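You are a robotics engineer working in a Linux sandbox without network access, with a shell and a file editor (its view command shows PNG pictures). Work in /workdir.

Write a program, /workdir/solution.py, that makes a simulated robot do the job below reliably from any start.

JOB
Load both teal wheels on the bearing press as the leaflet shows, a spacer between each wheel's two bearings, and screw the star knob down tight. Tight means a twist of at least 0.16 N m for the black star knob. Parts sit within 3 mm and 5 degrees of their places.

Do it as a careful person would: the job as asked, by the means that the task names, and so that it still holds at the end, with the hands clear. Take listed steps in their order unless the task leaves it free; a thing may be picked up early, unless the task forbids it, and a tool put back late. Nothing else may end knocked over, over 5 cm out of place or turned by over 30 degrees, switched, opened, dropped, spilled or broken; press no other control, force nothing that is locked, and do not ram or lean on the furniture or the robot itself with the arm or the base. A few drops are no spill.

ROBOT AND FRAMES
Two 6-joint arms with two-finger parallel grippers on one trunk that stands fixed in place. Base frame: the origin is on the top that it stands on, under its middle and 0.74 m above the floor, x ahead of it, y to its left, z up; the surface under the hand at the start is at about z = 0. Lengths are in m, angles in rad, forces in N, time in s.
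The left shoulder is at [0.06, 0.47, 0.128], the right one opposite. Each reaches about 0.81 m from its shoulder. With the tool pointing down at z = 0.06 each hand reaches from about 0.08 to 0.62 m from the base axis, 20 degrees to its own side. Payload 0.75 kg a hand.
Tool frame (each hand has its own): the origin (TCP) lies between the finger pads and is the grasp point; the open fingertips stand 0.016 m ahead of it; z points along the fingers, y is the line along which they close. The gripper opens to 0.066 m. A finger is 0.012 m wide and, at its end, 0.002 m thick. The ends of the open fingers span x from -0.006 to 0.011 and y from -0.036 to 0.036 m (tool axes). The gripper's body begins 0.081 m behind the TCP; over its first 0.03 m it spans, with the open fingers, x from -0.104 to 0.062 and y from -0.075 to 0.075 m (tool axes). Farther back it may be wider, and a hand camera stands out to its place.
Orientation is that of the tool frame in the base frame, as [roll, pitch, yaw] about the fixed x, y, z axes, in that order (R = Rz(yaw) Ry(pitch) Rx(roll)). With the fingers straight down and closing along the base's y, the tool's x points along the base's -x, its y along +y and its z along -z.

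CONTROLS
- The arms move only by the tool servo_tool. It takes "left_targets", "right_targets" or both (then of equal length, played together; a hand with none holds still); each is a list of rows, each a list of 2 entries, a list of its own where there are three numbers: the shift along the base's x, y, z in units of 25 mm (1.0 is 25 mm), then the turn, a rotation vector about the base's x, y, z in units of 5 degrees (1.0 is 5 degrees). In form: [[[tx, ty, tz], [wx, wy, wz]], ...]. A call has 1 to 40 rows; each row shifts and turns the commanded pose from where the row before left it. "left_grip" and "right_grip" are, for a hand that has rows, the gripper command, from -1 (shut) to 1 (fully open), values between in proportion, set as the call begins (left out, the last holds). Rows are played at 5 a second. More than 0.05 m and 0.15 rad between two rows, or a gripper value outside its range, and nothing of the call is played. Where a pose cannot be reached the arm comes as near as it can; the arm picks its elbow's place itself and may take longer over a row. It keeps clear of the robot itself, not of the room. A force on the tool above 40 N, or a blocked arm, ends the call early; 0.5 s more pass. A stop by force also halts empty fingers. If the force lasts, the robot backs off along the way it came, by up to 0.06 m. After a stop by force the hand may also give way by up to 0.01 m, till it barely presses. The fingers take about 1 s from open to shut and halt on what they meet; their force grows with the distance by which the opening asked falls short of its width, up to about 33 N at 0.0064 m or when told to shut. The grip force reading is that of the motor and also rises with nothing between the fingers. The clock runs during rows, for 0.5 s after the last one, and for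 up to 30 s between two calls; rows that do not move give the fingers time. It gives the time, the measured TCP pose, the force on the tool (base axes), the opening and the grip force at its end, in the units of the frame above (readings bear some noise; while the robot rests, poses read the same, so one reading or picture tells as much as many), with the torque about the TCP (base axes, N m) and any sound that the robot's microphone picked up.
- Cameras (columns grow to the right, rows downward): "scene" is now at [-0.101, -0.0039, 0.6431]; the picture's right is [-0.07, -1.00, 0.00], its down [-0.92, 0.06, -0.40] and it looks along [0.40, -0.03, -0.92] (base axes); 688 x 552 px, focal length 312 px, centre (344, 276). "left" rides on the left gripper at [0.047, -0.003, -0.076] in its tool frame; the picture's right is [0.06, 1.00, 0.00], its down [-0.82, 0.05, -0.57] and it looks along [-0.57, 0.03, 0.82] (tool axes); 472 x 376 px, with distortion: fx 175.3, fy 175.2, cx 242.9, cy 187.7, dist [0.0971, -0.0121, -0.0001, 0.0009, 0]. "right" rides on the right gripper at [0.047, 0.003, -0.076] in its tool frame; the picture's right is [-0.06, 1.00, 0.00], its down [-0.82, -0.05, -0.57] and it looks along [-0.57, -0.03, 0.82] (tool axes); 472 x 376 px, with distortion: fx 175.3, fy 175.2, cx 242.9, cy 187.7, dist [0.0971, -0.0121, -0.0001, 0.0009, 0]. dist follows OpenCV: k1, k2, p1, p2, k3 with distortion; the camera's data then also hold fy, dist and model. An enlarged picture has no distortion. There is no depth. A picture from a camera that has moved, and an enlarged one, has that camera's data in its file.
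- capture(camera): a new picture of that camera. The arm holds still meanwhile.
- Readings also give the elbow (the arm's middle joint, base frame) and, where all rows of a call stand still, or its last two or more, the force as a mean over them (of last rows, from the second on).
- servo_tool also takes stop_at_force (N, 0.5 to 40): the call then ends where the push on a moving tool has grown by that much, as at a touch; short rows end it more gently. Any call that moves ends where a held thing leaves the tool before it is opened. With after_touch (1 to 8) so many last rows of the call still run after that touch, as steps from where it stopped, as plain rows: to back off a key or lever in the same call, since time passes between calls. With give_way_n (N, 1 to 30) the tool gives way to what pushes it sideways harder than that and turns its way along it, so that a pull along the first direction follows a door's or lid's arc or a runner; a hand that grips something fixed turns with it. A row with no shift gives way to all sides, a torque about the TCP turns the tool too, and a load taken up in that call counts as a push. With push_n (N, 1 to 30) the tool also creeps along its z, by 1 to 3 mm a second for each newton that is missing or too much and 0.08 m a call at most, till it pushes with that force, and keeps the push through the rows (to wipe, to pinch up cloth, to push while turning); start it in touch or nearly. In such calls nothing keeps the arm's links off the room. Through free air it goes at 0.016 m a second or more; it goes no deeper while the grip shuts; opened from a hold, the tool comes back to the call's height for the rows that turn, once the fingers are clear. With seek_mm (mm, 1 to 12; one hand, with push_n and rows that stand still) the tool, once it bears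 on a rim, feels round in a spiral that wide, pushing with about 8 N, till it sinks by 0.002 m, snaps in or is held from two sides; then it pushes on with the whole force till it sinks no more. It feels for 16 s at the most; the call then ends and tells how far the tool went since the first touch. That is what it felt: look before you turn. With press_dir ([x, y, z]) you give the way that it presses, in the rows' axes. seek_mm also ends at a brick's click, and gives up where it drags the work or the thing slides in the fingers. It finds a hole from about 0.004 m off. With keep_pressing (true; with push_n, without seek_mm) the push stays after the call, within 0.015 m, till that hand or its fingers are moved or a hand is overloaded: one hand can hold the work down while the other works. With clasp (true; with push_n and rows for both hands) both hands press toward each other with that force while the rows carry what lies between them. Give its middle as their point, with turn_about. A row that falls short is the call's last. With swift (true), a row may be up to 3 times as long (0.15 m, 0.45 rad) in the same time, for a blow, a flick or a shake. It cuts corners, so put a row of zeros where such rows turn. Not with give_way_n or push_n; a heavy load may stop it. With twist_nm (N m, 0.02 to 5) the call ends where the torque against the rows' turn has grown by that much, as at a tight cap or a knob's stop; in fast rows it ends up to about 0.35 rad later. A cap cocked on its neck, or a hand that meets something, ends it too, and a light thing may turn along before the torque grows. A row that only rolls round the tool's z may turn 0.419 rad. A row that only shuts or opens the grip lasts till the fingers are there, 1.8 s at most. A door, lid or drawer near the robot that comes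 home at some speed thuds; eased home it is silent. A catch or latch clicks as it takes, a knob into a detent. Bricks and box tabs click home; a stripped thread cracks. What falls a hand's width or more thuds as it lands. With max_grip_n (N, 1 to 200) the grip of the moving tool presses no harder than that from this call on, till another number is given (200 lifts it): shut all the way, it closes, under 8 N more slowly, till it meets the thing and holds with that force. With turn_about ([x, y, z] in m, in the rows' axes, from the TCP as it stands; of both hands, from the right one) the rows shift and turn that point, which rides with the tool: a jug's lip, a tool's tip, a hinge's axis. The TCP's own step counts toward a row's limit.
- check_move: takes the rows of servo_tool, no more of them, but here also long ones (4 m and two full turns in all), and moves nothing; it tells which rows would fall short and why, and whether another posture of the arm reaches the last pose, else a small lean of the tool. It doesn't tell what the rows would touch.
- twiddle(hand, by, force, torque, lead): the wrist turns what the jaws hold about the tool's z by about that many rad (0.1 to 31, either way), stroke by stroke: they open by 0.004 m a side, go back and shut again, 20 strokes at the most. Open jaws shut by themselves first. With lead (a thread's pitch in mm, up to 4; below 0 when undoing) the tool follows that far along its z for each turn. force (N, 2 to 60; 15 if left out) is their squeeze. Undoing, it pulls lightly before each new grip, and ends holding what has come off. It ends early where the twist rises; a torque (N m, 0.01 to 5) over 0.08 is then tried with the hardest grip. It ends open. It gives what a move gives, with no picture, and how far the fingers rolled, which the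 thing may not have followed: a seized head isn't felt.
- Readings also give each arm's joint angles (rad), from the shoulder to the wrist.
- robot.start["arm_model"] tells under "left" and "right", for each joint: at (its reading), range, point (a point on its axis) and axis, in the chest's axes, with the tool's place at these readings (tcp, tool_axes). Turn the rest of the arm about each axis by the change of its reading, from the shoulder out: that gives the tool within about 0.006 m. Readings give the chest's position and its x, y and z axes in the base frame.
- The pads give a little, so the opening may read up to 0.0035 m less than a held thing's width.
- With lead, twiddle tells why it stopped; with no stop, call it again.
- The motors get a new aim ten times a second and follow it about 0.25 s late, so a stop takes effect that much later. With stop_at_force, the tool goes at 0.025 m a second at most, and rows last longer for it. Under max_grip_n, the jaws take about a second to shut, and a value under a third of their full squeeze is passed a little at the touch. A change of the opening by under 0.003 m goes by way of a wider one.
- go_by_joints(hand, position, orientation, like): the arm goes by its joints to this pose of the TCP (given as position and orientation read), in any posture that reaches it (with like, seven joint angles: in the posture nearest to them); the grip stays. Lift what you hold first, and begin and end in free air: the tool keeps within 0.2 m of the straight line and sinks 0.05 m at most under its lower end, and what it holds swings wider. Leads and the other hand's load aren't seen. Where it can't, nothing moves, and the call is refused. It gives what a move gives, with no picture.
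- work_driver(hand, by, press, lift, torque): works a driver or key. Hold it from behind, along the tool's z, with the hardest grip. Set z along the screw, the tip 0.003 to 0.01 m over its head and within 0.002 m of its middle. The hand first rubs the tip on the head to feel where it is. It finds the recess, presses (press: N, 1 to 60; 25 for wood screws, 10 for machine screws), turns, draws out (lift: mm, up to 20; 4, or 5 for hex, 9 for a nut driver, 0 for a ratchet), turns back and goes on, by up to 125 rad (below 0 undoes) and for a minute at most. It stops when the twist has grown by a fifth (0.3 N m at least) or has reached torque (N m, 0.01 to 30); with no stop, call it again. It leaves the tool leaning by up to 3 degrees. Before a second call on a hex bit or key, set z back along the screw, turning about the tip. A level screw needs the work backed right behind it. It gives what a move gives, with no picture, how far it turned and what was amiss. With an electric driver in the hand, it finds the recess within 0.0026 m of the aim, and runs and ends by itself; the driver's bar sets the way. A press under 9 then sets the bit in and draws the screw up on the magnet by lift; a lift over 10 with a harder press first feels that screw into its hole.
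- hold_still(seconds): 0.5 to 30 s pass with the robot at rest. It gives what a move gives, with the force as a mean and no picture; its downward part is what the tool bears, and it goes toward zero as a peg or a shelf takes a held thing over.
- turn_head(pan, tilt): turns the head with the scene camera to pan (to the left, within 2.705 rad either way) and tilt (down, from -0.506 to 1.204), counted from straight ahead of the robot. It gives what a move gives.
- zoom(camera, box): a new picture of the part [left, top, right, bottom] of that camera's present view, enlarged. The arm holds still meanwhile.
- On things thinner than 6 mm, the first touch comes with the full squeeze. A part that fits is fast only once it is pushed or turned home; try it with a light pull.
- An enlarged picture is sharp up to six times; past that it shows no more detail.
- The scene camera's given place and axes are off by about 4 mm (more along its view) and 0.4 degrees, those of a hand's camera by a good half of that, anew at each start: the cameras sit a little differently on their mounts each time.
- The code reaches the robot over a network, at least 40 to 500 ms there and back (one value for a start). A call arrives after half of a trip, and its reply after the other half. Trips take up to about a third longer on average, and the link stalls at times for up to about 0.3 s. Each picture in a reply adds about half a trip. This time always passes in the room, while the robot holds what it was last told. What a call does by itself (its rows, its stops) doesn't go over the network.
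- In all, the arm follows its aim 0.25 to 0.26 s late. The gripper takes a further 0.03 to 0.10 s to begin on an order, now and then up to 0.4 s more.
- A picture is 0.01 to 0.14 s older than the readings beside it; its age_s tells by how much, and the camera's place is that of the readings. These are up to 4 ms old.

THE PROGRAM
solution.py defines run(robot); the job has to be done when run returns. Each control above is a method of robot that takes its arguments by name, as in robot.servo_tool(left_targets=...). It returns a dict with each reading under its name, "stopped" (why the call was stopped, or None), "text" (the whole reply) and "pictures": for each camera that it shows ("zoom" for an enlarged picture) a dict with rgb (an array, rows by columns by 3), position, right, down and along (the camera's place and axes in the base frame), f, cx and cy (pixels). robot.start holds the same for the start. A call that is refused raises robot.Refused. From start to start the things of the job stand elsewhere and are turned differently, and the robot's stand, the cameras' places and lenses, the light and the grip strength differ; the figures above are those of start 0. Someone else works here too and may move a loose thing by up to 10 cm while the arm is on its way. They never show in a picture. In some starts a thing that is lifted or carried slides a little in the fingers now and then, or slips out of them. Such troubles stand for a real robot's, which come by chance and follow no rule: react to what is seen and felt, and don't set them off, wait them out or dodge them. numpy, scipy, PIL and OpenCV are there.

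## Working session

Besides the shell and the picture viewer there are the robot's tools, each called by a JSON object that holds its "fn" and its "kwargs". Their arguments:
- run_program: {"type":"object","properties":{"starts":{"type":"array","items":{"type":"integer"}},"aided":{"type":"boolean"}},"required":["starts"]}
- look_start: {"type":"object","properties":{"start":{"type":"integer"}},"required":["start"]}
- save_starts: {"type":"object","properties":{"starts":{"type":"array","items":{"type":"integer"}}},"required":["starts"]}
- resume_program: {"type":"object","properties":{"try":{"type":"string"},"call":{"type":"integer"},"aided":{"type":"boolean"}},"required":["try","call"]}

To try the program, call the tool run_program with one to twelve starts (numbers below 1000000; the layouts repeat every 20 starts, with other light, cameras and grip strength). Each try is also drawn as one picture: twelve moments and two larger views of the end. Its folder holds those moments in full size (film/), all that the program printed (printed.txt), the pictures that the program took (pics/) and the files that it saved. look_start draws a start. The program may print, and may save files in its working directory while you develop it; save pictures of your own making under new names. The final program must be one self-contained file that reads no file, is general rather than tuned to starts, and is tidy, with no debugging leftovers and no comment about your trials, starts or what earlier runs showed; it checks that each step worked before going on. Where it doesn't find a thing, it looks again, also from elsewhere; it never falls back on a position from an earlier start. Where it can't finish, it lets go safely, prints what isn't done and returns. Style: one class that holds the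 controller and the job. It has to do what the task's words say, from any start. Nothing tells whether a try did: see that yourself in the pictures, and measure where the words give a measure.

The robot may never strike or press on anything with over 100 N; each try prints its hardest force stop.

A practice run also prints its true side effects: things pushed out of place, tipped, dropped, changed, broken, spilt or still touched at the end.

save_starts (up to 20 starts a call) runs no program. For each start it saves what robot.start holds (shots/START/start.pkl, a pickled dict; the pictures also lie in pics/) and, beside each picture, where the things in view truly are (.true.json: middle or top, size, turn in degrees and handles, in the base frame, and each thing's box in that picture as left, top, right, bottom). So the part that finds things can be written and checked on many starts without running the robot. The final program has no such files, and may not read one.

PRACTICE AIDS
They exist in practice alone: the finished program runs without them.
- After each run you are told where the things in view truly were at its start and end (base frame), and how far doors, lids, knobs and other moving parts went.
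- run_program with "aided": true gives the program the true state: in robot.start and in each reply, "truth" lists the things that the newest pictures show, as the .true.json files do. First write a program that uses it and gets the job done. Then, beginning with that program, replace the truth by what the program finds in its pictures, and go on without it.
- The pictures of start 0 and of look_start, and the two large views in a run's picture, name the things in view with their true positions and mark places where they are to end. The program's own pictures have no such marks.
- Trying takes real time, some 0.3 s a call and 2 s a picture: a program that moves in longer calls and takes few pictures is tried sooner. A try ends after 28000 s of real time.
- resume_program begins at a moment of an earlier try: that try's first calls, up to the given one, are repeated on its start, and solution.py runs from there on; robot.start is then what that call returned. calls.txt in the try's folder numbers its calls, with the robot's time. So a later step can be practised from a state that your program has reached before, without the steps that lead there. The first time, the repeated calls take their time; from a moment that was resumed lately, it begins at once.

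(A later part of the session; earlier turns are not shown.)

```bash
cd /workdir && cat src/c_vision.py src/d_survey.py
```

```text
    # ---------------------------------------------------------------- seeing

    @staticmethod
    def camera_pose(picture):
        axes = np.stack([picture["right"], picture["down"], picture["along"]], axis=1)
        return np.array(picture["position"], float), turn(turn_of(axes))

    def view_of(self, camera, picture, tool=None):
        """A picture with its camera's true pose; that of a hand also tells the tool's pose."""
        eye, axes = self.camera_pose(picture)
        if camera in HANDS:
            mount = self.mount[camera]
            if tool is None:
                read = axes @ mount["axes"].T
                tool = eye - read @ mount["told"], self.level[camera] @ read
            eye, axes = tool[0] + tool[1] @ mount["eye"], tool[1] @ mount["axes"]
        return {"picture": picture, "image": picture["rgb"] * (self.gain[camera] / 255), "eye": eye, "axes": axes,
                "tool": tool, "f": picture["f"], "centre": np.array([picture["cx"], picture["cy"]]) - 0.5,
                "dist": picture.get("dist", (0, 0))}

    def look(self, camera, point, radius):
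        """An enlarged picture of all within a radius of a point."""
        if camera in HANDS:
            whole = self.view_of(camera, self.robot.start["pictures"][camera], self.pose(camera))
        else:
            whole = self.view_of(camera, self.scene)
        size = np.array(whole["image"].shape[1::-1])
        across = whole["axes"].T[:2] * radius
        corners = project(whole, point + np.vstack([across, -across]))
        half = size / 2 * np.clip((np.ptp(corners, axis=0) / size).max(), 1 / 6, 0.9)
        middle = np.clip(corners.mean(0), half, size - half)
        reply = self.call("zoom", camera=camera, box=np.r_[middle - half, middle + half].tolist())
        return self.view_of(camera, reply["pictures"]["zoom"])

    @staticmethod
    def outline(kind, eye):
        """The edges that a thing shows to an eye at this place in its own frame."""
        if kind == "collar":
            return arc(10.5, -0.2, -BLUE)
        if kind in ROLLERS and abs(eye[2] + HEIGHT[kind] / 2) < 0.55 * np.linalg.norm(eye[:2]):
            radius, height = RADIUS[kind] / MM, HEIGHT[kind] / MM
            half = np.arccos(RADIUS[kind] / np.linalg.norm(eye[:2]))
            first = np.arctan2(eye[1], eye[0]) - half
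            flanks = [radius * heading(a) for a in (first, first + 2 * half)]
            return np.vstack([line(flank, flank - height * UP, ANY, 12) for flank in flanks]
                             + [arc(radius, z, ANY, 18, first, 2 * half) for z in (0, -height)])
        if kind == "bearing":
            return np.vstack([arc(9.0, 0, BLUE), arc(6.0, 0, -BLUE, 36)])
        if kind == "spacer":
            return np.vstack([arc(6.25, -0.15, LIGHT), arc(4.45, -0.25, -LIGHT, 32)])
        if kind == "wheel":
            return np.vstack([arc(40.0, -0.4, RED, 64), arc(16.0, 0, LIGHT, 32)])
        if kind == "drift":
            top, hole, depth, colour = arc(14.7, -0.2, RED, 60), arc(5.1, 0, ANY, 24), 13.6 * MM, RED
        else:
            star = [radius * heading((60 * lobe + a) * DEG)
                    for lobe in range(6) for radius, a in ((19.2, 0), (18.1, 9), (14.7, 30), (18.1, 51))]
            top = np.vstack([line(p, q, ANY, round(np.linalg.norm(q - p) / 1.6)) for p, q in zip(star, star[1:] + star[:1])])
            hole, depth, colour = arc(4.6, 0, -LIGHT, 24), 10.7 * MM, -LIGHT
        # Where a side shows, the outline runs along its foot, and its top edge lies within the shape.
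        side = ((eye - top[:, :3]) * np.cross(top[:, 3:6], UP)).sum(1) > 0
        foot, brow = top[side], top[side]
        foot[:, 2] -= depth
        foot[:, 6:], brow[:, 6:] = colour, ANY
        seen = foot[:, :3] + (eye - foot[:, :3]) * depth / (eye[2] + depth)
        rim = top[:, :2].astype(np.float32) * 1000
        clear = np.array([cv2.pointPolygonTest(rim, tuple(p[:2] * 1000), True) for p in seen])
        return np.vstack([top[~side], foot[clear < 0], brow[clear < -1], hole])

    @staticmethod
    def find_edges(view, points, tangents, colours, reach):
        """For each model point: pixels to the best edge across it, its strength, and pixels per metre."""
        pixels = project(view, points)
        slopes = np.stack([(project(view, points + 1e-5 * e) - pixels) / 1e-5 for e in np.eye(3)], axis=-1)
        along = unit(np.einsum("nij,nj->ni", slopes, tangents))
        out = along[:, ::-1] * [-1, 1]
        steps = np.arange(-reach - 1, reach + 1.01, 0.5)
        track = pixels[:, None] + steps[None, :, None] * out[:, None]
        profile = sum(sample(view["image"], track + side * along[:, None]) for side in (-1.5, 0, 1.5)) / 3
        change = -2 * ndimage.gaussian_filter1d(profile, 1.6, axis=1, order=1, mode="nearest")
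        drop = np.where(colours.any(1)[:, None], np.einsum("nsc,nc->ns", change, colours), np.linalg.norm(change, axis=2))
        peaks = (drop[:, 2:-2] >= drop[:, 1:-3]) & (drop[:, 2:-2] > drop[:, 3:-1])
        merit = peaks * drop[:, 2:-2] * (1 - 0.3 * (steps[2:-2] / reach) ** 2)
        best, row = merit.argmax(1) + 2, np.arange(len(points))
        a, b, c = drop[row, best - 1], drop[row, best], drop[row, best + 1]
        offset = steps[best] + np.clip(0.25 * (a - c) / np.minimum(a - 2 * b + c, -1e-9), -0.25, 0.25)
        return offset, b * (merit.max(1) > 0) * in_picture(view, pixels), np.einsum("ni,nij->nj", out, slopes)

    def fit(self, view, shape, place, axes, reach=12, loose=(5, 5, 5), tilt=10, twist=0.1):
        """Draws a shape's edges onto those in a picture. Loose (mm), tilt and twist (degrees) say how
        far it may be from the given pose. Returns the pose and the share of its edges that were found."""
        spread = np.r_[np.array(loose) * MM, tilt * DEG, tilt * DEG, twist * DEG]
        moved, start = np.zeros(6), axes
        faint = 0.03 if isinstance(shape, str) and shape != "knob" else 0.015  # dark things have weak edges
        for reach in [max(2, round(reach * share)) for share in (1, 0.7, 0.45, 0.3, 0.15, 0)]:
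            edges = self.outline(shape, axes.T @ (view["eye"] - place)) if isinstance(shape, str) else shape
            levers = edges[:, :3] @ axes.T
            offset, strength, slope = self.find_edges(view, place + levers, edges[:, 3:6] @ axes.T, edges[:, 6:], reach)
            effect = np.hstack([slope, np.cross(levers, slope) @ start]) * spread
            step = np.zeros(6)
            for width in reach * np.array([1.6, 1.0, 0.7, 0.5]):
                agreement = np.clip(1 - ((offset - effect @ step) / width) ** 2, 0, 1)
                weight = (np.clip(strength / faint, 0, 1) * agreement) ** 2
                noise = reach / 2
                step = np.linalg.solve(effect.T @ (effect * weight[:, None]) + noise ** 2 * np.eye(6),
                                       effect.T @ (weight * offset) - noise ** 2 * moved)
            moved += step
            place = place + (step * spread)[:3]
            axes = turn(start @ (step * spread)[3:]) @ axes
        return place, axes, np.mean((strength > 0.5 * faint) & (np.abs(offset - effect @ step) < 1))

    @staticmethod
    def search(view, kind, around, span):
        """Places at the height of a point, and within a span of it, that look like a thing's top; best first."""
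        tone, on, off, grain, least = PATTERN[kind]
        cell = grain * MM
        pad = int(max(off) * MM / cell) + 2
        ticks = [np.arange(-int(s / cell) - pad, int(s / cell) + pad + 1) * cell for s in np.broadcast_to(span, 2)]
        grid = plane(around, *ticks)
        pixels = project(view, grid)
        scale = view["f"] * cell / np.linalg.norm(view["eye"] - around)
        top = tone(sample(cv2.GaussianBlur(view["image"], (0, 0), max(0.5 * scale, 0.3)), pixels)).astype(np.float32)
        top[~in_picture(view, pixels)] = np.nan

        def ring(radius, direction):
            i, j = pad + np.round(radius * MM / cell * heading(direction)[:2]).astype(int)
            return top[i:i + top.shape[0] - 2 * pad, j:j + top.shape[1] - 2 * pad]

        contrasts = [ring(on, a) - np.max([ring(radius, a) for radius in off], axis=0) for a in np.arange(16) * np.pi / 8]
        score = np.sort(np.nan_to_num(contrasts), axis=0)[3:10].mean(0)
        peaks = np.argwhere((score == ndimage.maximum_filter(score, 2 * int(on * MM / cell) + 1)) & (score > least))
        peaks = sorted(peaks, key=lambda ij: -score[tuple(ij)])
        return [(grid[i + pad, j + pad], score[i, j]) for i, j in peaks]

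    def clues(self, view, kind, around, span):
        """As search, but with the places too where such a thing may lean or lie on its side."""
        return sorted(((place, score * (1 if pattern == kind else 0.5)) for pattern in (kind, *CLUES.get(kind, ()))
                       for place, score in self.search(view, pattern, around, span)), key=lambda hit: -hit[1])

    def ways_to_lie(self, view, kind, place, axes):
        """Poses to start from for a thing that shows at a place, each with how far (degrees) it may tilt from there."""
        eye = view["eye"]
        poses = [(place, np.eye(3), 3), (place, axes, 3 if kind == "spacer" else 20)]
        for step in range(6):
            leaning, lying = turn(heading(step * 60 * DEG) * 32 * DEG), turn(heading(step * 30 * DEG) * 90 * DEG)
            if kind != "spacer":
                poses.append((place + (kind == "drift") * HEIGHT[kind] / 2 * flat(leaning[:, 2]), leaning, 20))
            if kind in ROLLERS:
                middle = at_height(eye, place, place[2] - HEIGHT[kind] + RADIUS[kind])
                poses.append((middle + HEIGHT[kind] / 2 * lying[:, 2], lying, 15))
        if kind == "wheel":
            propped = at_height(eye, place, place[2] + 0.042)
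            poses += [(propped, turn(heading(step * 30 * DEG) * 55 * DEG), 20) for step in range(12)]
        if kind == "knob":
            places = [place] + [hole for hole, _ in self.search(view, "hole", place, 0.016)[:1]]
            poses = [(place, axes @ turn(UP * twist * DEG), tilt)
                     for place in places for _, axes, tilt in poses for twist in (0, 20, 40)]
        return poses

    def examine(self, view, kind, place, axes=np.eye(3)):
        """The pose that best explains the thing at a place, be it upright, leaning or on its side,
        and the share of its edges that were found."""
        size = min(RADIUS[kind], 0.04 if kind == "wheel" else 0.02)
        reach = 0.25 * size * view["f"] / np.linalg.norm(view["eye"] - place) + 3
        options = {"loose": (10, 10, 15), "twist": 20 if kind == "knob" else 0.1}
        fits = [(self.fit(view, kind, place, axes, reach, tilt=tilt, **options), tilt)
                for place, axes, tilt in self.ways_to_lie(view, kind, place, axes)]
        fits.sort(key=lambda fit: -fit[0][2])
        if kind == "wheel":  # a ring looks much the same whether it leans towards the eye or away
            place, axes, _ = fits[0][0]
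            mirrored = turn(np.pi * unit(view["eye"] - place)) @ axes
            fits.insert(0, (self.fit(view, kind, place, mirrored, reach, tilt=20, **options), 20))
        fits = [self.fit(view, kind, *found[:2], reach / 2, tilt=tilt, **options)
                for found, tilt in fits[:4] + [fit for fit in fits if fit[1] == 3][:1]]
        return max(fits, key=lambda found: found[2] + 0.08 * (found[1][2, 2] > np.cos(6 * DEG)))

    @staticmethod
    def colour_at(view, place, radius):
        """The middling colour on a level circle round a place; the radius in mm."""
        return np.median(sample(view["image"], project(view, place + arc(radius, 0, ANY)[None, :, :3]))[0], axis=0)

    def calibrate_camera(self, hand):
        """Finds where the hand's camera truly sits, from the open fingertips in its picture."""
        place, axes = self.pose(hand)
        view = self.look(hand, place + axes @ FINGERTIP, 0.04)
        y = self.gap(hand) / 2 / MM - 0.2
        corners = np.array([[11.1, y + 7.6, 0.3], [7.55, y + 2.2, 15.3], [7.55, y, 15.3],
                            [-2.15, y, 15.3], [-6.9, y + 1.3, 0.3]])
        pairs = [(0, 1), (2, 3), (3, 4)]
        edges = np.vstack([line(corners[a], corners[b], -LIGHT, 14) for a, b in pairs]
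                          + [line(corners[b] * [1, -1, 1], corners[a] * [1, -1, 1], -LIGHT, 14) for a, b in pairs])
        place, axes = view["tool"]
        found, _, share = self.fit(view, edges, place, axes, reach=30, loose=(4, 4, 4), tilt=0.05)
        if share > 0.6:
            self.mount[hand]["eye"] = self.mount[hand]["eye"] - axes.T @ (found - place)
        return share > 0.6

    @staticmethod
    def find_tip(view, guess, span, hole=None):
        """The rod's tip within a span of a guess and at its height, and how clearly it shows.
        With hole (kind and place of a held part), only what shows through that part's bore counts."""
        cell, pad = 0.1 * MM, 50
        half = int(span / cell) + pad
        ticks = np.arange(-half, half + 1) * cell
        grid = plane(guess, ticks, ticks)
        top = np.log(sample(view["image"], project(view, grid)) + 0.15).transpose(2, 0, 1).copy()
        clear = np.ones(grid.shape[:2], np.float32)
        sight = view["eye"] - guess
        if hole:
            kind, place = hole
            for middle in (place, place - HEIGHT[kind] * UP):
                passing = grid + (view["eye"] - grid) * (middle - guess)[2] / sight[2]
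                clear *= np.linalg.norm(passing - middle, axis=-1) < BORE[kind] - 0.35 * MM
        gx, gy = (ndimage.gaussian_filter(top, (0, 1, 1), order=order) for order in ((0, 1, 0), (0, 0, 1)))
        score = 0
        for a in np.arange(40) * np.pi / 20:
            x, y = heading(a)[:2].astype(np.float32)
            across, along = x * gx + y * gy, x * gy - y * gx
            skew = 1.5 * np.abs(along).max(0)
            # The cone below the flat end is darker, in some colour, than both that end and what lies behind.
            for radius, depth, step in ((3.1 * MM, 0, -across), (3.9 * MM, 2 * MM, across)):
                edge = np.maximum(step.max(0), -0.5 * step.min(0))
                edge = np.tanh(np.maximum(edge - skew, 0) / 0.036) * clear
                spot = radius * heading(a) * (1 - depth / sight[2]) + sight * depth / sight[2]
                i, j = np.clip(pad + np.round(spot[:2] / cell).astype(int), 0, 2 * pad)
                score = score + edge[i:i + len(ticks) - 2 * pad, j:j + len(ticks) - 2 * pad] / 80
        i, j = np.unravel_index(score.argmax(), score.shape)
        return grid[i + pad, j + pad], score[i, j]

    @staticmethod
    def along_spokes(view, place, axes):
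        """A wheel's axes, turned so that x runs along a spoke."""
        a = np.arange(120) * np.pi / 60
        ring = np.stack([np.cos(a), np.sin(a), 0 * a], axis=1) * np.array([23, 26, 29])[:, None, None] - 5.5 * UP
        gold = (sample(view["image"], project(view, place + ring @ axes.T * MM)) @ [1, 0.5, -1]).mean(0)
        return axes @ turn(UP * np.angle(gold @ np.exp(4j * a)) / 4)


    # ---------------------------------------------------------------- the bench

    def survey(self):
        """Parks the hands and maps board, press and loose things with the scene camera."""
        for hand in HANDS:
            self.park(hand)
        self.scene = self.call("capture", camera="scene")["pictures"]["scene"]
        self.map_board(self.view_of("scene", self.scene))
        self.balance_colours()
        self.map_press(self.view_of("scene", self.scene))
        hits = []
        for x in (0.15, 0.38):
            for y in (-0.33, 0, 0.33):
                view = self.look("scene", np.array([x, y, 0.02]), 0.16)
                for rank, kind in enumerate(LYING):
                    hits += [(rank, -score, kind, place, view)
                             for place, score in self.search(view, kind, np.array([x, y, LYING[kind]]), (0.12, 0.17))]
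        self.things = []
        for _, _, kind, place, view in sorted(hits, key=lambda hit: hit[:2]):
            if (self.hides(self.press["place"], 0.065 if self.loaded > 2 else 0.02, view["eye"], place)
                    or not self.on_bench(place) or any(covers(other, place, 0.008) for other in self.things)):
                continue
            axes = np.eye(3)
            if not self.missing(kind) or any(apart(place, other) < 0.015 for other in self.phantoms):
                kind = "peg"
            elif kind in ("drift", "knob"):
                found, seen, share = self.examine(view, kind, place)
                if share < 0.45:
                    continue
                if not on_side(seen):
                    place, axes = at_height(view["eye"], found, place[2]), seen
            self.things.append({"kind": kind, "place": place, "axes": axes})

    def missing(self, kind):
        """Whether more parts of a kind are still to be loaded than are on the map."""
        return ORDER[self.loaded:].count(kind) > sum(thing["kind"] == kind for thing in self.things)

    def on_bench(self, place):
        return abs(place[1]) < 0.485 and place[0] < self.board[0] + BOARD[0] / 2 - 0.015

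    @staticmethod
    def hides(collar, radius, eye, place):
        """Whether the line of sight to a place passes the rod within a radius."""
        return any(np.linalg.norm(at_height(eye, place, collar[2] + rise) - collar - rise * UP) < radius
                   for rise in np.linspace(0, ROD, 12))

    def map_board(self, view):
        """Finds the grey board on the wooden table."""
        xs, ys = np.arange(0.05, 0.5, 0.002), np.arange(-0.55, 0.55, 0.002)
        yellow = tint(sample(view["image"], project(view, plane(BOARD[2] * UP, xs, ys))), -BLUE)
        middle = yellow[:, abs(ys) < 0.3]
        grey = yellow < (np.median(middle[:15]) + np.median(middle[80:190])) / 2
        near = np.argmax(grey[:, abs(ys) < 0.3].mean(1) > 0.5)
        across = ys[grey[near + 5:near + 120].mean(0) > 0.75]
        self.board = np.array([xs[near] + BOARD[0] / 2, np.median(across), BOARD[2]])

    def balance_colours(self):
        """Takes each camera's colour cast and brightness from how it showed the board at the start."""
        grid = plane(self.board, np.arange(-0.14, 0.14, 0.01), np.arange(-0.42, 0.42, 0.01))
        for camera in self.gain:
            view = self.view_of(camera, self.robot.start["pictures"][camera])
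            pixels = project(view, grid)
            board = sample(view["image"], pixels)[in_picture(view, pixels)]
            if len(board) > 300:
                self.gain[camera] *= 0.33 / np.median(board, axis=0)

    def map_press(self, view):
        """Finds the press by its blue foot."""
        grid = plane(flat(self.board) + FOOT * UP, *(np.arange(-side / 2, side / 2, 0.002) for side in BOARD[:2]))
        top = sample(view["image"], project(view, grid))
        cold = tint(top, BLUE) > 0.25  # the foot, and the wheels on it
        blue = ndimage.binary_opening(cold & (tint(top, BLUE + RED) > 0.12), iterations=2)
        labels, _ = ndimage.label(ndimage.binary_dilation(ndimage.binary_opening(cold, iterations=2), iterations=5))
        if not blue.any():
            raise RuntimeError("the press isn't to be seen")
        foot = blue & (labels == 1 + np.bincount(labels[blue])[1:].argmax())
        middle, sides, yaw = cv2.minAreaRect(grid[foot][:, :2].astype(np.float32))
        self.press = {"place": np.r_[middle, COLLAR], "half": np.array(sides) / 2, "yaw": yaw * DEG}

    def floors(self):
        """What a part may lie on besides the table: the board, the press's foot and the wheels on the rod."""
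        press = self.press
        wheels = [prism(press["place"], COLLAR + top, RADIUS["wheel"])
                  for kind, top in zip(ORDER[:self.loaded], HOME) if kind == "wheel"]
        return [prism(self.board, BOARD[2], half=BOARD[:2] / 2),
                prism(press["place"], FOOT, half=press["half"], yaw=press["yaw"])] + wheels

    def floor_at(self, place):
        return max([0] + [floor[2] for floor in self.floors() if self.crowding(flat(place)[None], 0, np.array([floor]))])

    def obstacles(self, target=None, offset=np.zeros(3)):
        """All that stands on the bench but the target, moved by the offset of a hand's view from the map."""
        collar = self.press["place"]
        prisms = self.floors() + [prism(self.board + [BOARD[0] / 2 + 0.11, 0, 0], 0.27, half=(0.1, 0.22)),
                                  prism(collar, COLLAR + ROD, 0.006),
                                  prism(collar, COLLAR + np.r_[0, HOME][self.loaded], RADIUS["drift"])]
        prisms += [prism(thing["place"], thing["place"][2] + 0.004, RADIUS[thing["kind"]])
                   for thing in self.things if thing is not target]
        prisms = np.array(prisms)
        prisms[:, :2] += offset[:2]
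        fixed = [prism((0, 0), 0, 2.0), prism((-0.02, 0), 0.7, 0.05)]
        for side in (-1, 1):
            fixed += [prism((0.06, 0.47 * side), 0.03, 0.11), prism((0.06, 0.47 * side), 0.2, 0.07),
                      prism((0.4, 0.6 * side), 0.11, half=(0.25, 0.11))]
        return np.vstack([prisms, fixed])

    @staticmethod
    def crowding(points, room, prisms):
        """How far points, each with the room it should have, reach into the obstacles; summed over those."""
        x, y, top, radius, half_x, half_y, yaw = prisms.T[:, :, None]
        dx, dy = points[:, 0] - x, points[:, 1] - y
        u, v = abs(dx * np.cos(yaw) + dy * np.sin(yaw)) - half_x, abs(dy * np.cos(yaw) - dx * np.sin(yaw)) - half_y
        beside = np.hypot(np.maximum(u, 0), np.maximum(v, 0)) + np.minimum(np.maximum(u, v), 0) - radius
        return np.maximum(room - np.maximum(beside, points[:, 2] - top), 0).max(1).sum()

    def outward(self, hand, place):
        """The azimuth for the camera that suits the wrist best at a place."""
        out = place - self.shoulder(hand)
        return np.arctan2(out[1], out[0]) + 0.5 * np.sign(self.shoulder(hand)[1])

    @staticmethod
    def grasp_point(kind, lean):
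        """Where the middle of a part's top is to lie, in the tool's axes."""
        point = FINGERTIP + DEPTH[kind] * tool_axes(0, lean).T @ UP
        return point if lean else point * UP  # on the wrist's axis, to be turned

    @staticmethod
    def lookout(thing, tool):
        """Where the TCP stands to look at a thing from above and a little aside."""
        axis = thing["axes"][:, 2]
        forward = tool[:, 2] - (tool[:, 2] @ axis) * axis
        return thing["place"] - tool @ FINGERTIP + 0.06 * axis - 0.1 * forward

    def grasps(self, hand, thing, lean, prisms, near=None):
        """Yields (cost, azimuth, tool axes, postures on the way) for the grasps in the arm's reach;
        first those with the most room, the least turning and no failure behind them."""
        kind, place, axes = thing["kind"], thing["place"], thing["axes"]
        tilt = turn_onto(UP, axes[:, 2])
        easy = self.outward(hand, place)
        near = easy if near is None else near
        own = tilt.T @ axes[:, 0]
        own = np.arctan2(own[1], own[0])
        round_part = (own, 2) if "lying" in thing else (near, 24)
        start, count = {"wheel": (own + np.pi / 4, 4), "knob": (own, 6)}.get(kind, round_part)
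        closing, wide = gripper_points(WIDTH[kind] + 0.012), gripper_points(0.066)
        failed = [azimuth for who, where, azimuth in self.tried if who == hand and apart(where, place) < 0.025]
        choices = []
        for azimuth in start + np.arange(count) * 2 * np.pi / count:
            tool = tilt @ tool_axes(azimuth, lean)
            tcp = place - tool @ self.grasp_point(kind, lean)
            points = np.vstack([tcp + closing[:, :3] @ tool.T, self.lookout(thing, tool) + wide[:, :3] @ tool.T])
            cost = (self.crowding(points, np.tile(wide[:, 3], 2), prisms) / MM + 6 * abs(tool[2, 1])
                    + 0.7 * angle(heading(azimuth), heading(near)) + 0.3 * angle(heading(azimuth), heading(easy))
                    + 10 * max(angle(tool[:, 2], -UP) - LEAN, 0)
                    + sum(2 + 3 * (angle(heading(azimuth), heading(other)) < 0.6) for other in failed))
            choices.append((cost + 10 * apart(place, self.shoulder(hand)), azimuth, tool, tcp))
        for cost, azimuth, tool, tcp in sorted(choices, key=lambda choice: choice[0]):
            lookout = self.lookout(thing, tool)
            spots = np.r_[lookout[:2], TRAVEL + 0.015], lookout, tcp - 0.008 * UP, np.r_[tcp[:2], TRAVEL + 0.015]
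            postures = [self.posture(hand, spot, tool) for spot in spots]
            if all(joints is not None and abs(joints[5]) < 2.9 and joints[2] < 2.7 for joints in postures):
                yield cost, azimuth, tool, postures

    def grasp_cost(self, hand, thing, lean, prisms):
        return next(self.grasps(hand, thing, lean, prisms), [np.inf])[0]

    def plan_grasp(self, hand, thing, lean, prisms, near=None):
        """Azimuth and tool axes of the best grasp that the robot's own body allows."""
        for _, azimuth, tool, postures in self.grasps(hand, thing, lean, prisms, near):
            if self.allowed(hand, postures):
                return azimuth, tool
        raise RuntimeError(f"the {hand} hand has no way to take the {thing['kind']}")
```

```bash
cd /workdir && cat src/e_job.py
```

```text
    # ---------------------------------------------------------------- picking

    def choose(self, things, lean, hands):
        """The hand, the thing and the lean that make the best grasp; None if there is none."""
        choices = [(self.grasp_cost(hand, thing, lean, self.obstacles(thing)), hand, thing, lean)
                   for thing in things for hand in hands]
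        cost, *choice = min(choices, key=lambda choice: choice[0], default=[np.inf])
        return choice if cost < np.inf else None

    def reaches_rod(self, hand, lean):
        tip = self.press["place"] + ROD * UP
        beyond = 0.012 * unit(flat(tip - self.shoulder(hand)))
        return self.posture(hand, np.r_[(tip + beyond)[:2], TRAVEL], tool_axes(self.outward(hand, tip), lean)) is not None

    def offset(self, hand):
        """How far from its place on the map a hand sees the press."""
        return self.rod[hand]["tip"] - self.press["place"] - ROD * UP if hand in self.rod else np.zeros(3)

    def recognise(self, hand, view, kind, place, axes=np.eye(3)):
        """The loose part of a kind that a hand's picture shows at a place; None if there is none.
        One on its side is given as if it stood, with its x along its true axis, for a grasp across its middle."""
        place, axes, share = self.examine(view, kind, place, axes)
        offset, eye = self.offset(hand), view["eye"]
        middle = place - HEIGHT[kind] / 2 * axes[:, 2]
        if share < SURE[kind] or self.hides(self.press["place"] + offset, 0.01, eye, middle):
            return None
        floor = self.floor_at(middle - offset) + offset[2]
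        if kind in ROLLERS and on_side(axes):
            middle = at_height(eye, middle, floor + RADIUS[kind])
            colour = self.colour_at(view, middle, 2)
            if share < 0.62 or kind != "drift" and np.ptp(colour) > 0.35 * colour.max():
                return None
            return {"kind": kind, "place": middle + (DEPTH[kind] - GIRTH) * UP, "lying": True,
                    "axes": turn(UP * np.arctan2(axes[1, 2], axes[0, 2]))}
        if kind == "spacer":
            # It is too small to tell its distance well by its size, so what it stands on gives its height.
            on_peg = floor - offset[2] < PEG and place[2] - HEIGHT[kind] - offset[2] > PEG - 7 * MM
            place, axes = at_height(eye, place, (PEG + offset[2] if on_peg else floor) + HEIGHT[kind]), np.eye(3)
            self.say("  spacer on peg", on_peg, "size says %.1f" % ((middle[2] - HEIGHT[kind] / 2 - offset[2]) * 1000))
        return {"kind": kind, "place": place, "axes": axes}

    def hunt(self, kind):
        """Looks for a part from above with the hands' cameras, first where it was last had, and puts it on the map."""
        collar = self.press["place"]
        last = collar if self.left_at is None else self.left_at
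        cells = plane(np.zeros(3), (0.13, 0.27, 0.41), np.arange(-0.42, 0.43, 0.14)).reshape(-1, 3)
        spots = [flat(last), flat(collar), *sorted(cells, key=lambda cell: np.linalg.norm(cell - last))]
        known = [thing for thing in self.things if thing["kind"] in (kind, "knob", *ROLLERS)]
        self.tag = "hunt"  # say
        for spot, floor in zip(spots, [BOARD[2], self.floor_at(collar)] + [BOARD[2]] * len(cells)):
            guess = {"kind": kind, "place": spot + (floor + HEIGHT[kind]) * UP, "axes": np.eye(3)}
            hand = min(HANDS, key=lambda hand: np.linalg.norm(spot - self.shoulder(hand)))
            self.take_over(hand)
            tool = self.lookdown(hand, spot)
            if tool is None:
                continue
            view = self.look(hand, guess["place"], 0.1)
            for place, _ in self.clues(view, kind, guess["place"], 0.08)[:6]:
                mapped = place - flat(self.offset(hand))
                if self.on_bench(mapped) and not any(covers(other, mapped, 0.005) for other in known):
                    thing = self.recognise(hand, self.look(hand, place, 0.005 + 1.6 * RADIUS[kind]), kind, place)
                    if thing:
                        self.say("FOUND", thing)
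                        thing["place"] = thing["place"] - flat(self.offset(hand))
                        self.things = [other for other in self.things
                                       if other["kind"] != "peg" or not covers(thing, other["place"], 0)] + [thing]
                        return True
        return False

    def lookdown(self, hand, spot):
        """Brings a hand's camera high over a spot; returns None if the arm can't get there."""
        for side in (0, 1, -1, 2, -2):
            azimuth = self.outward(hand, spot) + 0.9 * side + self.sidestep()
            place, tool = flat(spot - 0.05 * heading(azimuth)) + (TRAVEL + 0.01) * UP, tool_axes(azimuth, LEAN)
            joints = self.posture(hand, place, tool)
            wide = gripper_points(0.066)
            if (joints is not None and not self.crowding(place + wide[:, :3] @ tool.T, wide[:, 3], self.obstacles())
                    and self.allowed(hand, [joints])):
                self.travel(hand, place, tool, gap=0.066)
                return tool
        return None

    def take_over(self, hand):
        """Gets the other hand out of the way, and this one ready to work over the kit."""
        self.park(HANDS[hand == "left"])
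        self.rise(hand)
        self.level[hand] = self.kit_level[hand]

    def candidates(self, kind):
        """The parts to choose from: the one that was dropped or set down, else all of the kind."""
        if self.missing(kind) and (self.left_at is not None or not any(thing["kind"] == kind for thing in self.things)):
            if not self.hunt(kind):
                self.troubles += 1  # a search of the whole bench counts for two tries
                raise RuntimeError(f"a {kind} is nowhere to be seen")
        things = [thing for thing in self.things if thing["kind"] == kind]
        if self.left_at is None:
            return things
        return [min(things, key=lambda thing: apart(thing["place"], self.left_at))]

    def held_lean(self):
        """The lean of the tool at which the held part would stand upright."""
        axis = self.hold[1][:, 2]
        return np.arctan2(axis[0], -axis[2])

    def fetch(self, kind):
        """Gets a part upright into a hand that reaches the rod. One that lay on its side, is in the wrong
        hand or keeps failing is set down and taken anew."""
        lean = 0 if kind == "knob" else LEAN
        able = [hand for hand in self.rod if self.reaches_rod(hand, lean)]
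        if not able:
            raise RuntimeError("no hand reaches the rod")
        failing = bool(self.tried) and self.troubles % 3 == 2
        for _ in range(3):
            if not self.hand:
                things = self.candidates(kind)
                choice = not failing and self.choose(things, lean, able) or self.choose(things, LEAN, HANDS)
                if not choice:
                    raise RuntimeError(f"no {kind} is in reach")
                self.pick(*choice)
            if self.hand in able and abs(self.held_lean() - lean) < 12 * DEG and not failing:
                return
            self.set_down(kind, self.hand if self.hand in able else able[0], lean)
            failing = False
        raise RuntimeError(f"the {kind} doesn't come to sit well in the fingers")

    def sight_part(self, hand, thing, tool):
        """Looks at a part from above; returns it as the hand sees it."""
        kind, guess = thing["kind"], thing["place"]
        self.travel(hand, self.lookout(thing, tool), tool, 4 * MM, gap=0.066)
        view = self.look(hand, guess, 0.035 + RADIUS[kind])
        hits = []
        for top in (guess[2], *(np.array([0, BOARD[2], PEG]) + HEIGHT[kind])):
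            around = at_height(np.array(self.scene["position"]), guess, top)
            hits += [(score / (1 + (np.linalg.norm(place - around) / 0.025) ** 2), place)
                     for place, score in self.clues(view, kind, around, 0.03)]
        places = [place for _, place in sorted(hits, key=lambda hit: -hit[0])[:4]] + [guess]
        seen = next(filter(None, (self.recognise(hand, view, kind, place, thing["axes"]) for place in places)), None)
        if not seen:
            self.phantoms.append(guess)
            raise RuntimeError(f"the {kind} isn't where it was")
        place, axes = seen["place"], seen["axes"]
        slant = angle(axes[:, 2], UP)
        if kind in ("bearing", "wheel") and slant < 5 * DEG and "lying" not in seen:
            righting, tcp = turn_onto(axes[:, 2], UP), view["tool"][0]
            self.level[hand] = self.kit_level[hand] = righting @ self.level[hand]
            place, axes, view = tcp + righting @ (place - tcp), np.eye(3), self.view_of(hand, view["picture"])
        elif slant < {"wheel": 0, "knob": 9}.get(kind, 16) * DEG:  # nothing on the bench is low enough for less
            axes = stood_up(axes)
        if kind == "wheel":
            axes = self.along_spokes(view, place, axes)
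        return dict(seen, place=place, axes=axes)

    def locate(self, view, kind, guess, axes, span, **options):
        """The pose of a part that is known to be within a span of a guess."""
        starts = [guess] + [place for place, _ in self.search(view, "hole" if kind == "knob" else kind, guess, span)[:1]]
        place, axes, share = max((self.fit(view, kind, start, axes, reach=25, **options) for start in starts),
                                 key=lambda found: found[2])
        if share < 0.35:
            raise RuntimeError(f"the {kind} doesn't show where it should be")
        return at_height(view["eye"], place, guess[2]) if kind == "spacer" else place, axes

    def pick(self, hand, thing, lean):
        """Takes a part up and sees how it sits in the fingers."""
        kind = thing["kind"]
        self.say("---", kind, hand, thing["place"] * 1000, "tilt", thing["axes"][:2, 2] / DEG)
        self.tag = "pick%d" % self.loaded  # say
        self.take_over(hand)
        seen, azimuth = thing, self.outward(hand, thing["place"])
        try:
            azimuth, axes = self.plan_grasp(hand, thing, lean, self.obstacles(thing))
            for _ in range(3):
                seen = self.sight_part(hand, seen, axes)
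                prisms = self.obstacles(thing, seen["place"] - thing["place"])
                azimuth, axes = self.plan_grasp(hand, seen, lean, prisms, azimuth)
                if np.linalg.norm(turn_of(axes @ self.pose(hand)[1].T)) < 0.6:
                    break
            else:
                raise RuntimeError(f"the looks at the {kind} don't agree")
        finally:
            self.tried.append((hand, thing["place"], azimuth))
        self.say("  az %.0f" % (azimuth / DEG), "lying" in seen)
        point = self.straddle(hand, seen, axes, self.grasp_point(kind, lean))
        self.grip(hand, 0)
        if not self.holds(hand, kind):
            self.grip(hand, min(self.gap(hand) + 0.012, 0.066))
            raise RuntimeError(f"the fingers didn't close on the {kind}")
        self.hand, self.hold, self.left_at = hand, (point, self.pose(hand)[1].T @ seen["axes"]), None
        if "lying" in seen:
            across = tool_axes(0, lean - 90 * DEG).T
            self.hold = point - (DEPTH[kind] - GIRTH) * self.hold[1][:, 2] + HEIGHT[kind] / 2 * across[:, 2], across
        thing["kind"] = "peg"
        if not self.glide(hand, 0.05 * UP, 0.04):
            raise RuntimeError(f"the {kind} didn't come up")
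        if "lying" not in seen:
            self.sight_held(kind)
        self.say("held", (self.hold[0] - self.grasp_point(kind, lean)) * 1000, (tool_axes(0, lean) @ self.hold[1])[:2, 2] / DEG, "%.1f" % (self.gap(hand) * 1000))

    def straddle(self, hand, thing, axes, point):
        """Lowers the open fingers beside a part, for its top to come to a point of the tool; returns where it came."""
        kind, place, axis = thing["kind"], thing["place"], thing["axes"][:, 2]
        hover = (DEPTH[kind] + 0.015) * axis
        self.move(hand, place - axes @ point + hover, axes, 1 * MM, WIDTH[kind] + (0.008 if kind == "wheel" else 0.012))
        for span in (0.014, 0.008, 0.008):
            if "lying" not in thing:
                view = self.look(hand, place, 0.8 * RADIUS[kind] + span + 0.002)
                place = self.locate(view, kind, place, thing["axes"], span, tilt=1, twist=3)[0]
            way = place - self.pose(hand)[1] @ point - self.pose(hand)[0]
            if np.linalg.norm(np.cross(way, axis)) < 1 * MM + 2 * MM * np.linalg.norm(flat(axis)):
                break
            self.move(hand, self.pose(hand)[0] + way + hover, axes, 0.7 * MM)
        goal = place - self.pose(hand)[1] @ point
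        self.glide(hand, ((goal - self.pose(hand)[0]) @ axis) * axis, 0.02, touch=8)
        if (self.pose(hand)[0] - goal) @ axis > 3.5 * MM:
            self.glide(hand, ((goal - self.aimed_pose(hand)[0]) @ axis - 1 * MM) * axis, 0.01)
        self.say("  down", (self.pose(hand)[0] - goal) * 1000)
        short = (self.pose(hand)[0] - goal) @ axis
        if short > (7.5 if kind == "spacer" or "lying" in thing else 3.5) * MM:  # their floor may be higher than thought
            raise RuntimeError(f"the fingers didn't get down beside the {kind}")
        return point - axes.T @ axis * min(short, 1.5 * MM)

    def holds(self, hand, kind):
        return -4 * MM < self.gap(hand) - WIDTH[kind] < 3 * MM

    def sight_held(self, kind):
        """Looks how the part sits in the fingers; returns its place and the picture."""
        tcp, tool = self.pose(self.hand)
        view = self.look(self.hand, tcp + tool @ self.hold[0], 0.75 * RADIUS[kind] + 0.008)
        tcp, tool = view["tool"]
        place, axes = self.locate(view, kind, tcp + tool @ self.hold[0], tool @ self.hold[1], 0.008,
                                  tilt=0.5 if kind in ("spacer", "bearing") else 4, twist=5)
        self.hold = tool.T @ (place - tcp), tool.T @ axes
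        return place, view

    def free_spots(self, kind, near):
        """Yields a part of a kind as it would stand on each free spot of board and table, nearest first."""
        prisms, room = self.obstacles(), RADIUS[kind] + 0.02
        spots = plane(np.zeros(3), np.arange(0.11, 0.45, 0.025), np.arange(-0.36, 0.37, 0.03)).reshape(-1, 3)
        for spot in sorted(spots, key=lambda spot: np.linalg.norm(spot - near)):
            floor = min(self.floor_at(spot - [room, 0, 0]), BOARD[2])
            if not self.crowding(spot[None], room, prisms[prisms[:, 2] > floor]):
                yield {"kind": kind, "place": spot + (floor + HEIGHT[kind]) * UP, "axes": np.eye(3)}

    def set_down(self, kind, receiver, next_lean):
        """Stands the held part on a free spot from which the receiving hand can take it.
        One that was taken up on its side is turned far enough to settle on its end."""
        hand, prisms = self.hand, self.obstacles()
        lean = np.clip(self.held_lean(), -33 * DEG, LEAN)
        self.take_over(hand)
        self.tag = "set"  # say
        choices = []
        for thing in self.free_spots(kind, [0.22, 0.22 * self.shoulder(hand)[1] + 0.32 * self.shoulder(receiver)[1], 0]):
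            cost = self.grasp_cost(hand, thing, lean, prisms) + self.grasp_cost(receiver, thing, next_lean, prisms)
            choices += [(cost, thing)] * bool(cost < np.inf)
            if len(choices) == 16:
                break
        for _, thing in sorted(choices, key=lambda choice: choice[0]):
            _, _, axes, postures = next(self.grasps(hand, thing, lean, prisms))
            if self.allowed(hand, postures):
                break
        else:
            raise RuntimeError(f"there is no place to set the {kind} down")
        self.say("SET DOWN", thing["place"] * 1000, "lean %.0f" % (lean / DEG))
        self.travel(hand, thing["place"] + self.offset(hand) * UP - axes @ self.hold[0] + 0.018 * UP, axes, 3 * MM)
        self.glide(hand, -0.024 * UP, 0.01, touch=8)
        thing["axes"] = stood_up(self.pose(hand)[1] @ self.hold[1])
        self.grip(hand, WIDTH[kind] + 0.012)
        self.hand, self.left_at = None, thing["place"]
        self.things.append(thing)
        self.rise(hand)

    # ---------------------------------------------------------------- the rod

    def sidestep(self):
        """By how much to change the side from which the rod is looked at, after a failure."""
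        return (0, 0.35, -0.35)[self.troubles % 3]

    def sight_rod(self, hand):
        """Learns from two sides where the bare rod stands for this hand, and how the hand truly leans there."""
        tip = self.press["place"] + ROD * UP
        azimuth = self.outward(hand, tip) + self.sidestep()
        axes, sights = tool_axes(azimuth, LEAN), []
        for side in (-1, 1):
            self.travel(hand, tip + 0.055 * UP + 0.045 * side * heading(azimuth), axes, 3 * MM, gap=0.066)
            if side < 0 and not self.calibrate_camera(hand):
                print(f"The {hand} fingertips didn't show well; going on with the camera's given place.")
            view = self.look(hand, tip - 0.03 * UP, 0.05)
            rods = []
            for guess, _ in self.search(view, "collar", tip - ROD * UP, 0.04)[:3]:
                collar, _, share = self.fit(view, "collar", guess, np.eye(3), loose=(10, 10, 10), tilt=1)
                seen, clarity = self.find_tip(view, collar + ROD * UP, 0.018)
                rods += [(share + clarity, collar, seen)] * bool(share > 0.5 and clarity > 0.3)
            if not rods:
                raise RuntimeError("the rod isn't to be seen")
            _, collar, seen = max(rods, key=lambda rod: rod[0])
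            tcp = view["tool"][0]
            sights.append((tcp, view["eye"] - tcp, collar - tcp, seen - tcp))
        righting = np.eye(3)
        for _ in range(3):
            collar, tip = (crossing([(sight[0] + righting @ sight[1], sight[0] + righting @ sight[end]) for sight in sights])
                           for end in (2, 3))
            righting = turn_onto(unit(tip - collar), UP) @ righting
        if abs(np.linalg.norm(tip - collar) - ROD) > 8 * MM:
            raise RuntimeError("the two looks at the rod don't agree")
        self.level[hand] = self.kit_level[hand] = righting @ self.level[hand]
        # Pressing on the tip bends the arm outward, so the aim lies a little inward.
        self.rod[hand] = {"tip": tip, "level": self.level[hand], "aim": -0.7 * MM * unit(flat(tip - self.shoulder(hand)))}
        self.say(hand, "rod", tip * 1000, turn_of(self.level[hand]) / DEG)

    def sight_tip(self, hand):
        """Finds the rod's tip near where this hand last saw it."""
        tip = self.rod[hand]["tip"]
        for span, least in ((0.011, 0.3), (0.025, 0.4)):
            seen, clarity = self.find_tip(self.look(hand, tip, span + 0.009), tip, span)
            if clarity > least:
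                return seen
        raise RuntimeError("the rod's tip isn't where it was")

    def centre_over_rod(self, kind, azimuth, lean):
        """Brings the held part's bore just over the rod's tip."""
        hand, rod = self.hand, self.rod[self.hand]
        self.level[hand] = rod["level"]
        axes = tool_axes(azimuth, lean)
        aside = (0.032 if kind == "wheel" else RADIUS[kind] + 0.016) * heading(azimuth)
        self.travel(hand, rod["tip"] - axes @ self.hold[0] + (HEIGHT[kind] + 0.022) * UP - aside, axes, 2 * MM)
        tip = self.sight_tip(hand)
        over = (HEIGHT[kind] + 0.008) * UP + rod["aim"]
        place = tip + over - axes @ self.hold[0]
        for _ in range(4):
            self.move(hand, place, axes, 0.7 * MM)
            part, view = self.sight_held(kind)
            if kind in BORE:
                tip = self.tip_through_bore(kind, part, view, tip, 2.5 * MM)
            place = tip + over - view["tool"][1] @ self.hold[0]
            if apart(tip + over, part) < 0.8 * MM:
                break
        rod["tip"] = tip

    def tip_through_bore(self, kind, part, view, guess, span):
        """The rod's tip as it shows through the held part's bore; the guess where it doesn't show."""
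        if kind == "wheel":
            view = self.look(self.hand, part, 0.015)
        seen, clarity = self.find_tip(view, guess, span, (kind, part))
        return seen if clarity > 0.3 else guess

    def height(self, aimed=False):
        """How high the held part's top is over the collar, or would be if nothing were in its way."""
        tcp, tool = self.aimed_pose(self.hand) if aimed else self.pose(self.hand)
        return (tcp + tool @ self.hold[0] - self.rod[self.hand]["tip"])[2] + ROD

    def jiggle(self, hand):
        """Presses down lightly and circles a little, to free a part that has caught on an edge."""
        place, axes = self.aimed_pose(hand)
        circle = [2 * MM * heading(a) for a in np.arange(8) * np.pi / 4]
        self.follow(hand, [place - 5 * MM * UP + aside for aside in [0] + circle + [0]], axes)

    def thread(self, kind):
        """Leads the held part down the rod and lets go of it just over its place."""
        hand, rod = self.hand, self.rod[self.hand]
        touching = ROD + HEIGHT[kind]
        self.tag = "put%d" % self.loaded  # say
        for _ in range(4):
            self.centre_over_rod(kind, self.outward(hand, rod["tip"]) + self.sidestep(), LEAN)
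            self.glide(hand, (touching - 0.013 - self.height(aimed=True)) * UP, 0.012)
            self.say("entered %.1f" % ((touching - self.height()) * 1000), "aim", rod["aim"][:2] * 1000)
            if self.height() < touching - 5 * MM:
                break
            part, view = self.sight_held(kind)
            under = part - HEIGHT[kind] * UP
            miss = flat(self.tip_through_bore(kind, part, view, under, 3.5 * MM) - under)
            rod["aim"] = 0.8 * rod["aim"] + 0.4 * miss
        else:
            raise RuntimeError(f"the {kind} didn't go on the rod")
        into_pocket = kind == "bearing" and ORDER[self.loaded - 1] == "wheel"
        release = HOME[self.loaded] + (0.009 if into_pocket or not self.loaded else 0 if kind == "wheel" else 0.003)
        for attempt in range(3):
            if attempt:
                self.jiggle(hand)
            way = release - self.height(aimed=True)
            if way < -1 * MM:
                self.glide(hand, way * UP, 0.025, touch=10)
            if self.height() < release + 3.5 * MM:
                break
        self.say("release at %.1f" % ((self.height() - HOME[self.loaded]) * 1000), attempt)
        self.grip(hand, WIDTH[kind] + 0.008)

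    def height_on_rod(self, kind):
        """How far over its home the last part put on the rod lies; None if it doesn't show there."""
        hand, rod = self.hand, self.rod[self.hand]
        self.level[hand] = rod["level"]
        azimuth = self.outward(hand, rod["tip"]) + self.sidestep()
        self.travel(hand, rod["tip"] + 0.04 * UP - 0.06 * heading(azimuth), tool_axes(azimuth, LEAN), 3 * MM, gap=0.066)
        tip = self.sight_tip(hand)
        home = tip + (HOME[self.loaded] - ROD) * UP
        view = self.look(hand, (home + tip) / 2, 0.8 * RADIUS[kind] + 0.02)
        fits = [self.fit(view, kind, home + rise * UP, np.eye(3), reach=10, loose=(2, 2, 6), tilt=2)
                for rise in np.arange(0, tip[2] - home[2] + HEIGHT[kind], 0.006)]
        place, _, share = max(fits, key=lambda found: found[2])
        on_axis = crossing([(view["eye"], place), (tip, home)])
        self.say("on rod", kind, (place - home) * 1000, "%.2f" % share, "ray %.1f" % ((on_axis - home)[2] * 1000))
        proud = ((on_axis if kind == "spacer" else (on_axis + place) / 2) - home)[2]
        return proud if share > 0.4 and apart(on_axis, tip) < 2 * MM and proud > -6 * MM else None

    def tamp(self, kind, proud):
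        """Presses the last part down with a fingertip on either side of the rod."""
        hand, tip = self.hand, self.rod[self.hand]["tip"]
        axes = tool_axes(self.outward(hand, tip), LEAN)
        gap = max(WIDTH[kind] / 2 + BORE[kind] - 1 * MM, 0.011)
        self.move(hand, tip + 0.012 * UP - axes @ FINGERTIP, axes, 0.7 * MM, gap)
        for depth in (proud + 3 * MM, -2 * MM, -2 * MM):
            way = tip[2] + HOME[self.loaded] - ROD + depth - (self.aimed_pose(hand)[0] + axes @ FINGERTIP)[2]
            if way < -1 * MM:
                self.glide(hand, way * UP, 0.02, touch=12)
            if depth < 0:
                self.jiggle(hand)
        self.rise(hand)

    def seat(self, kind):
        """Checks the last part on the rod and presses it home if it stands proud; returns whether it is on the rod."""
        self.tag = "check%d" % self.loaded  # say
        for tamps_left in (2, 1, 0):
            proud = self.height_on_rod(kind)
            if proud is None or proud < 3 * MM:
                return proud is not None
            if tamps_left:
                self.tamp(kind, proud)
        print(f"The {kind} stays {proud / MM:.0f} mm proud; the knob will have to press it home.")
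        return True
```

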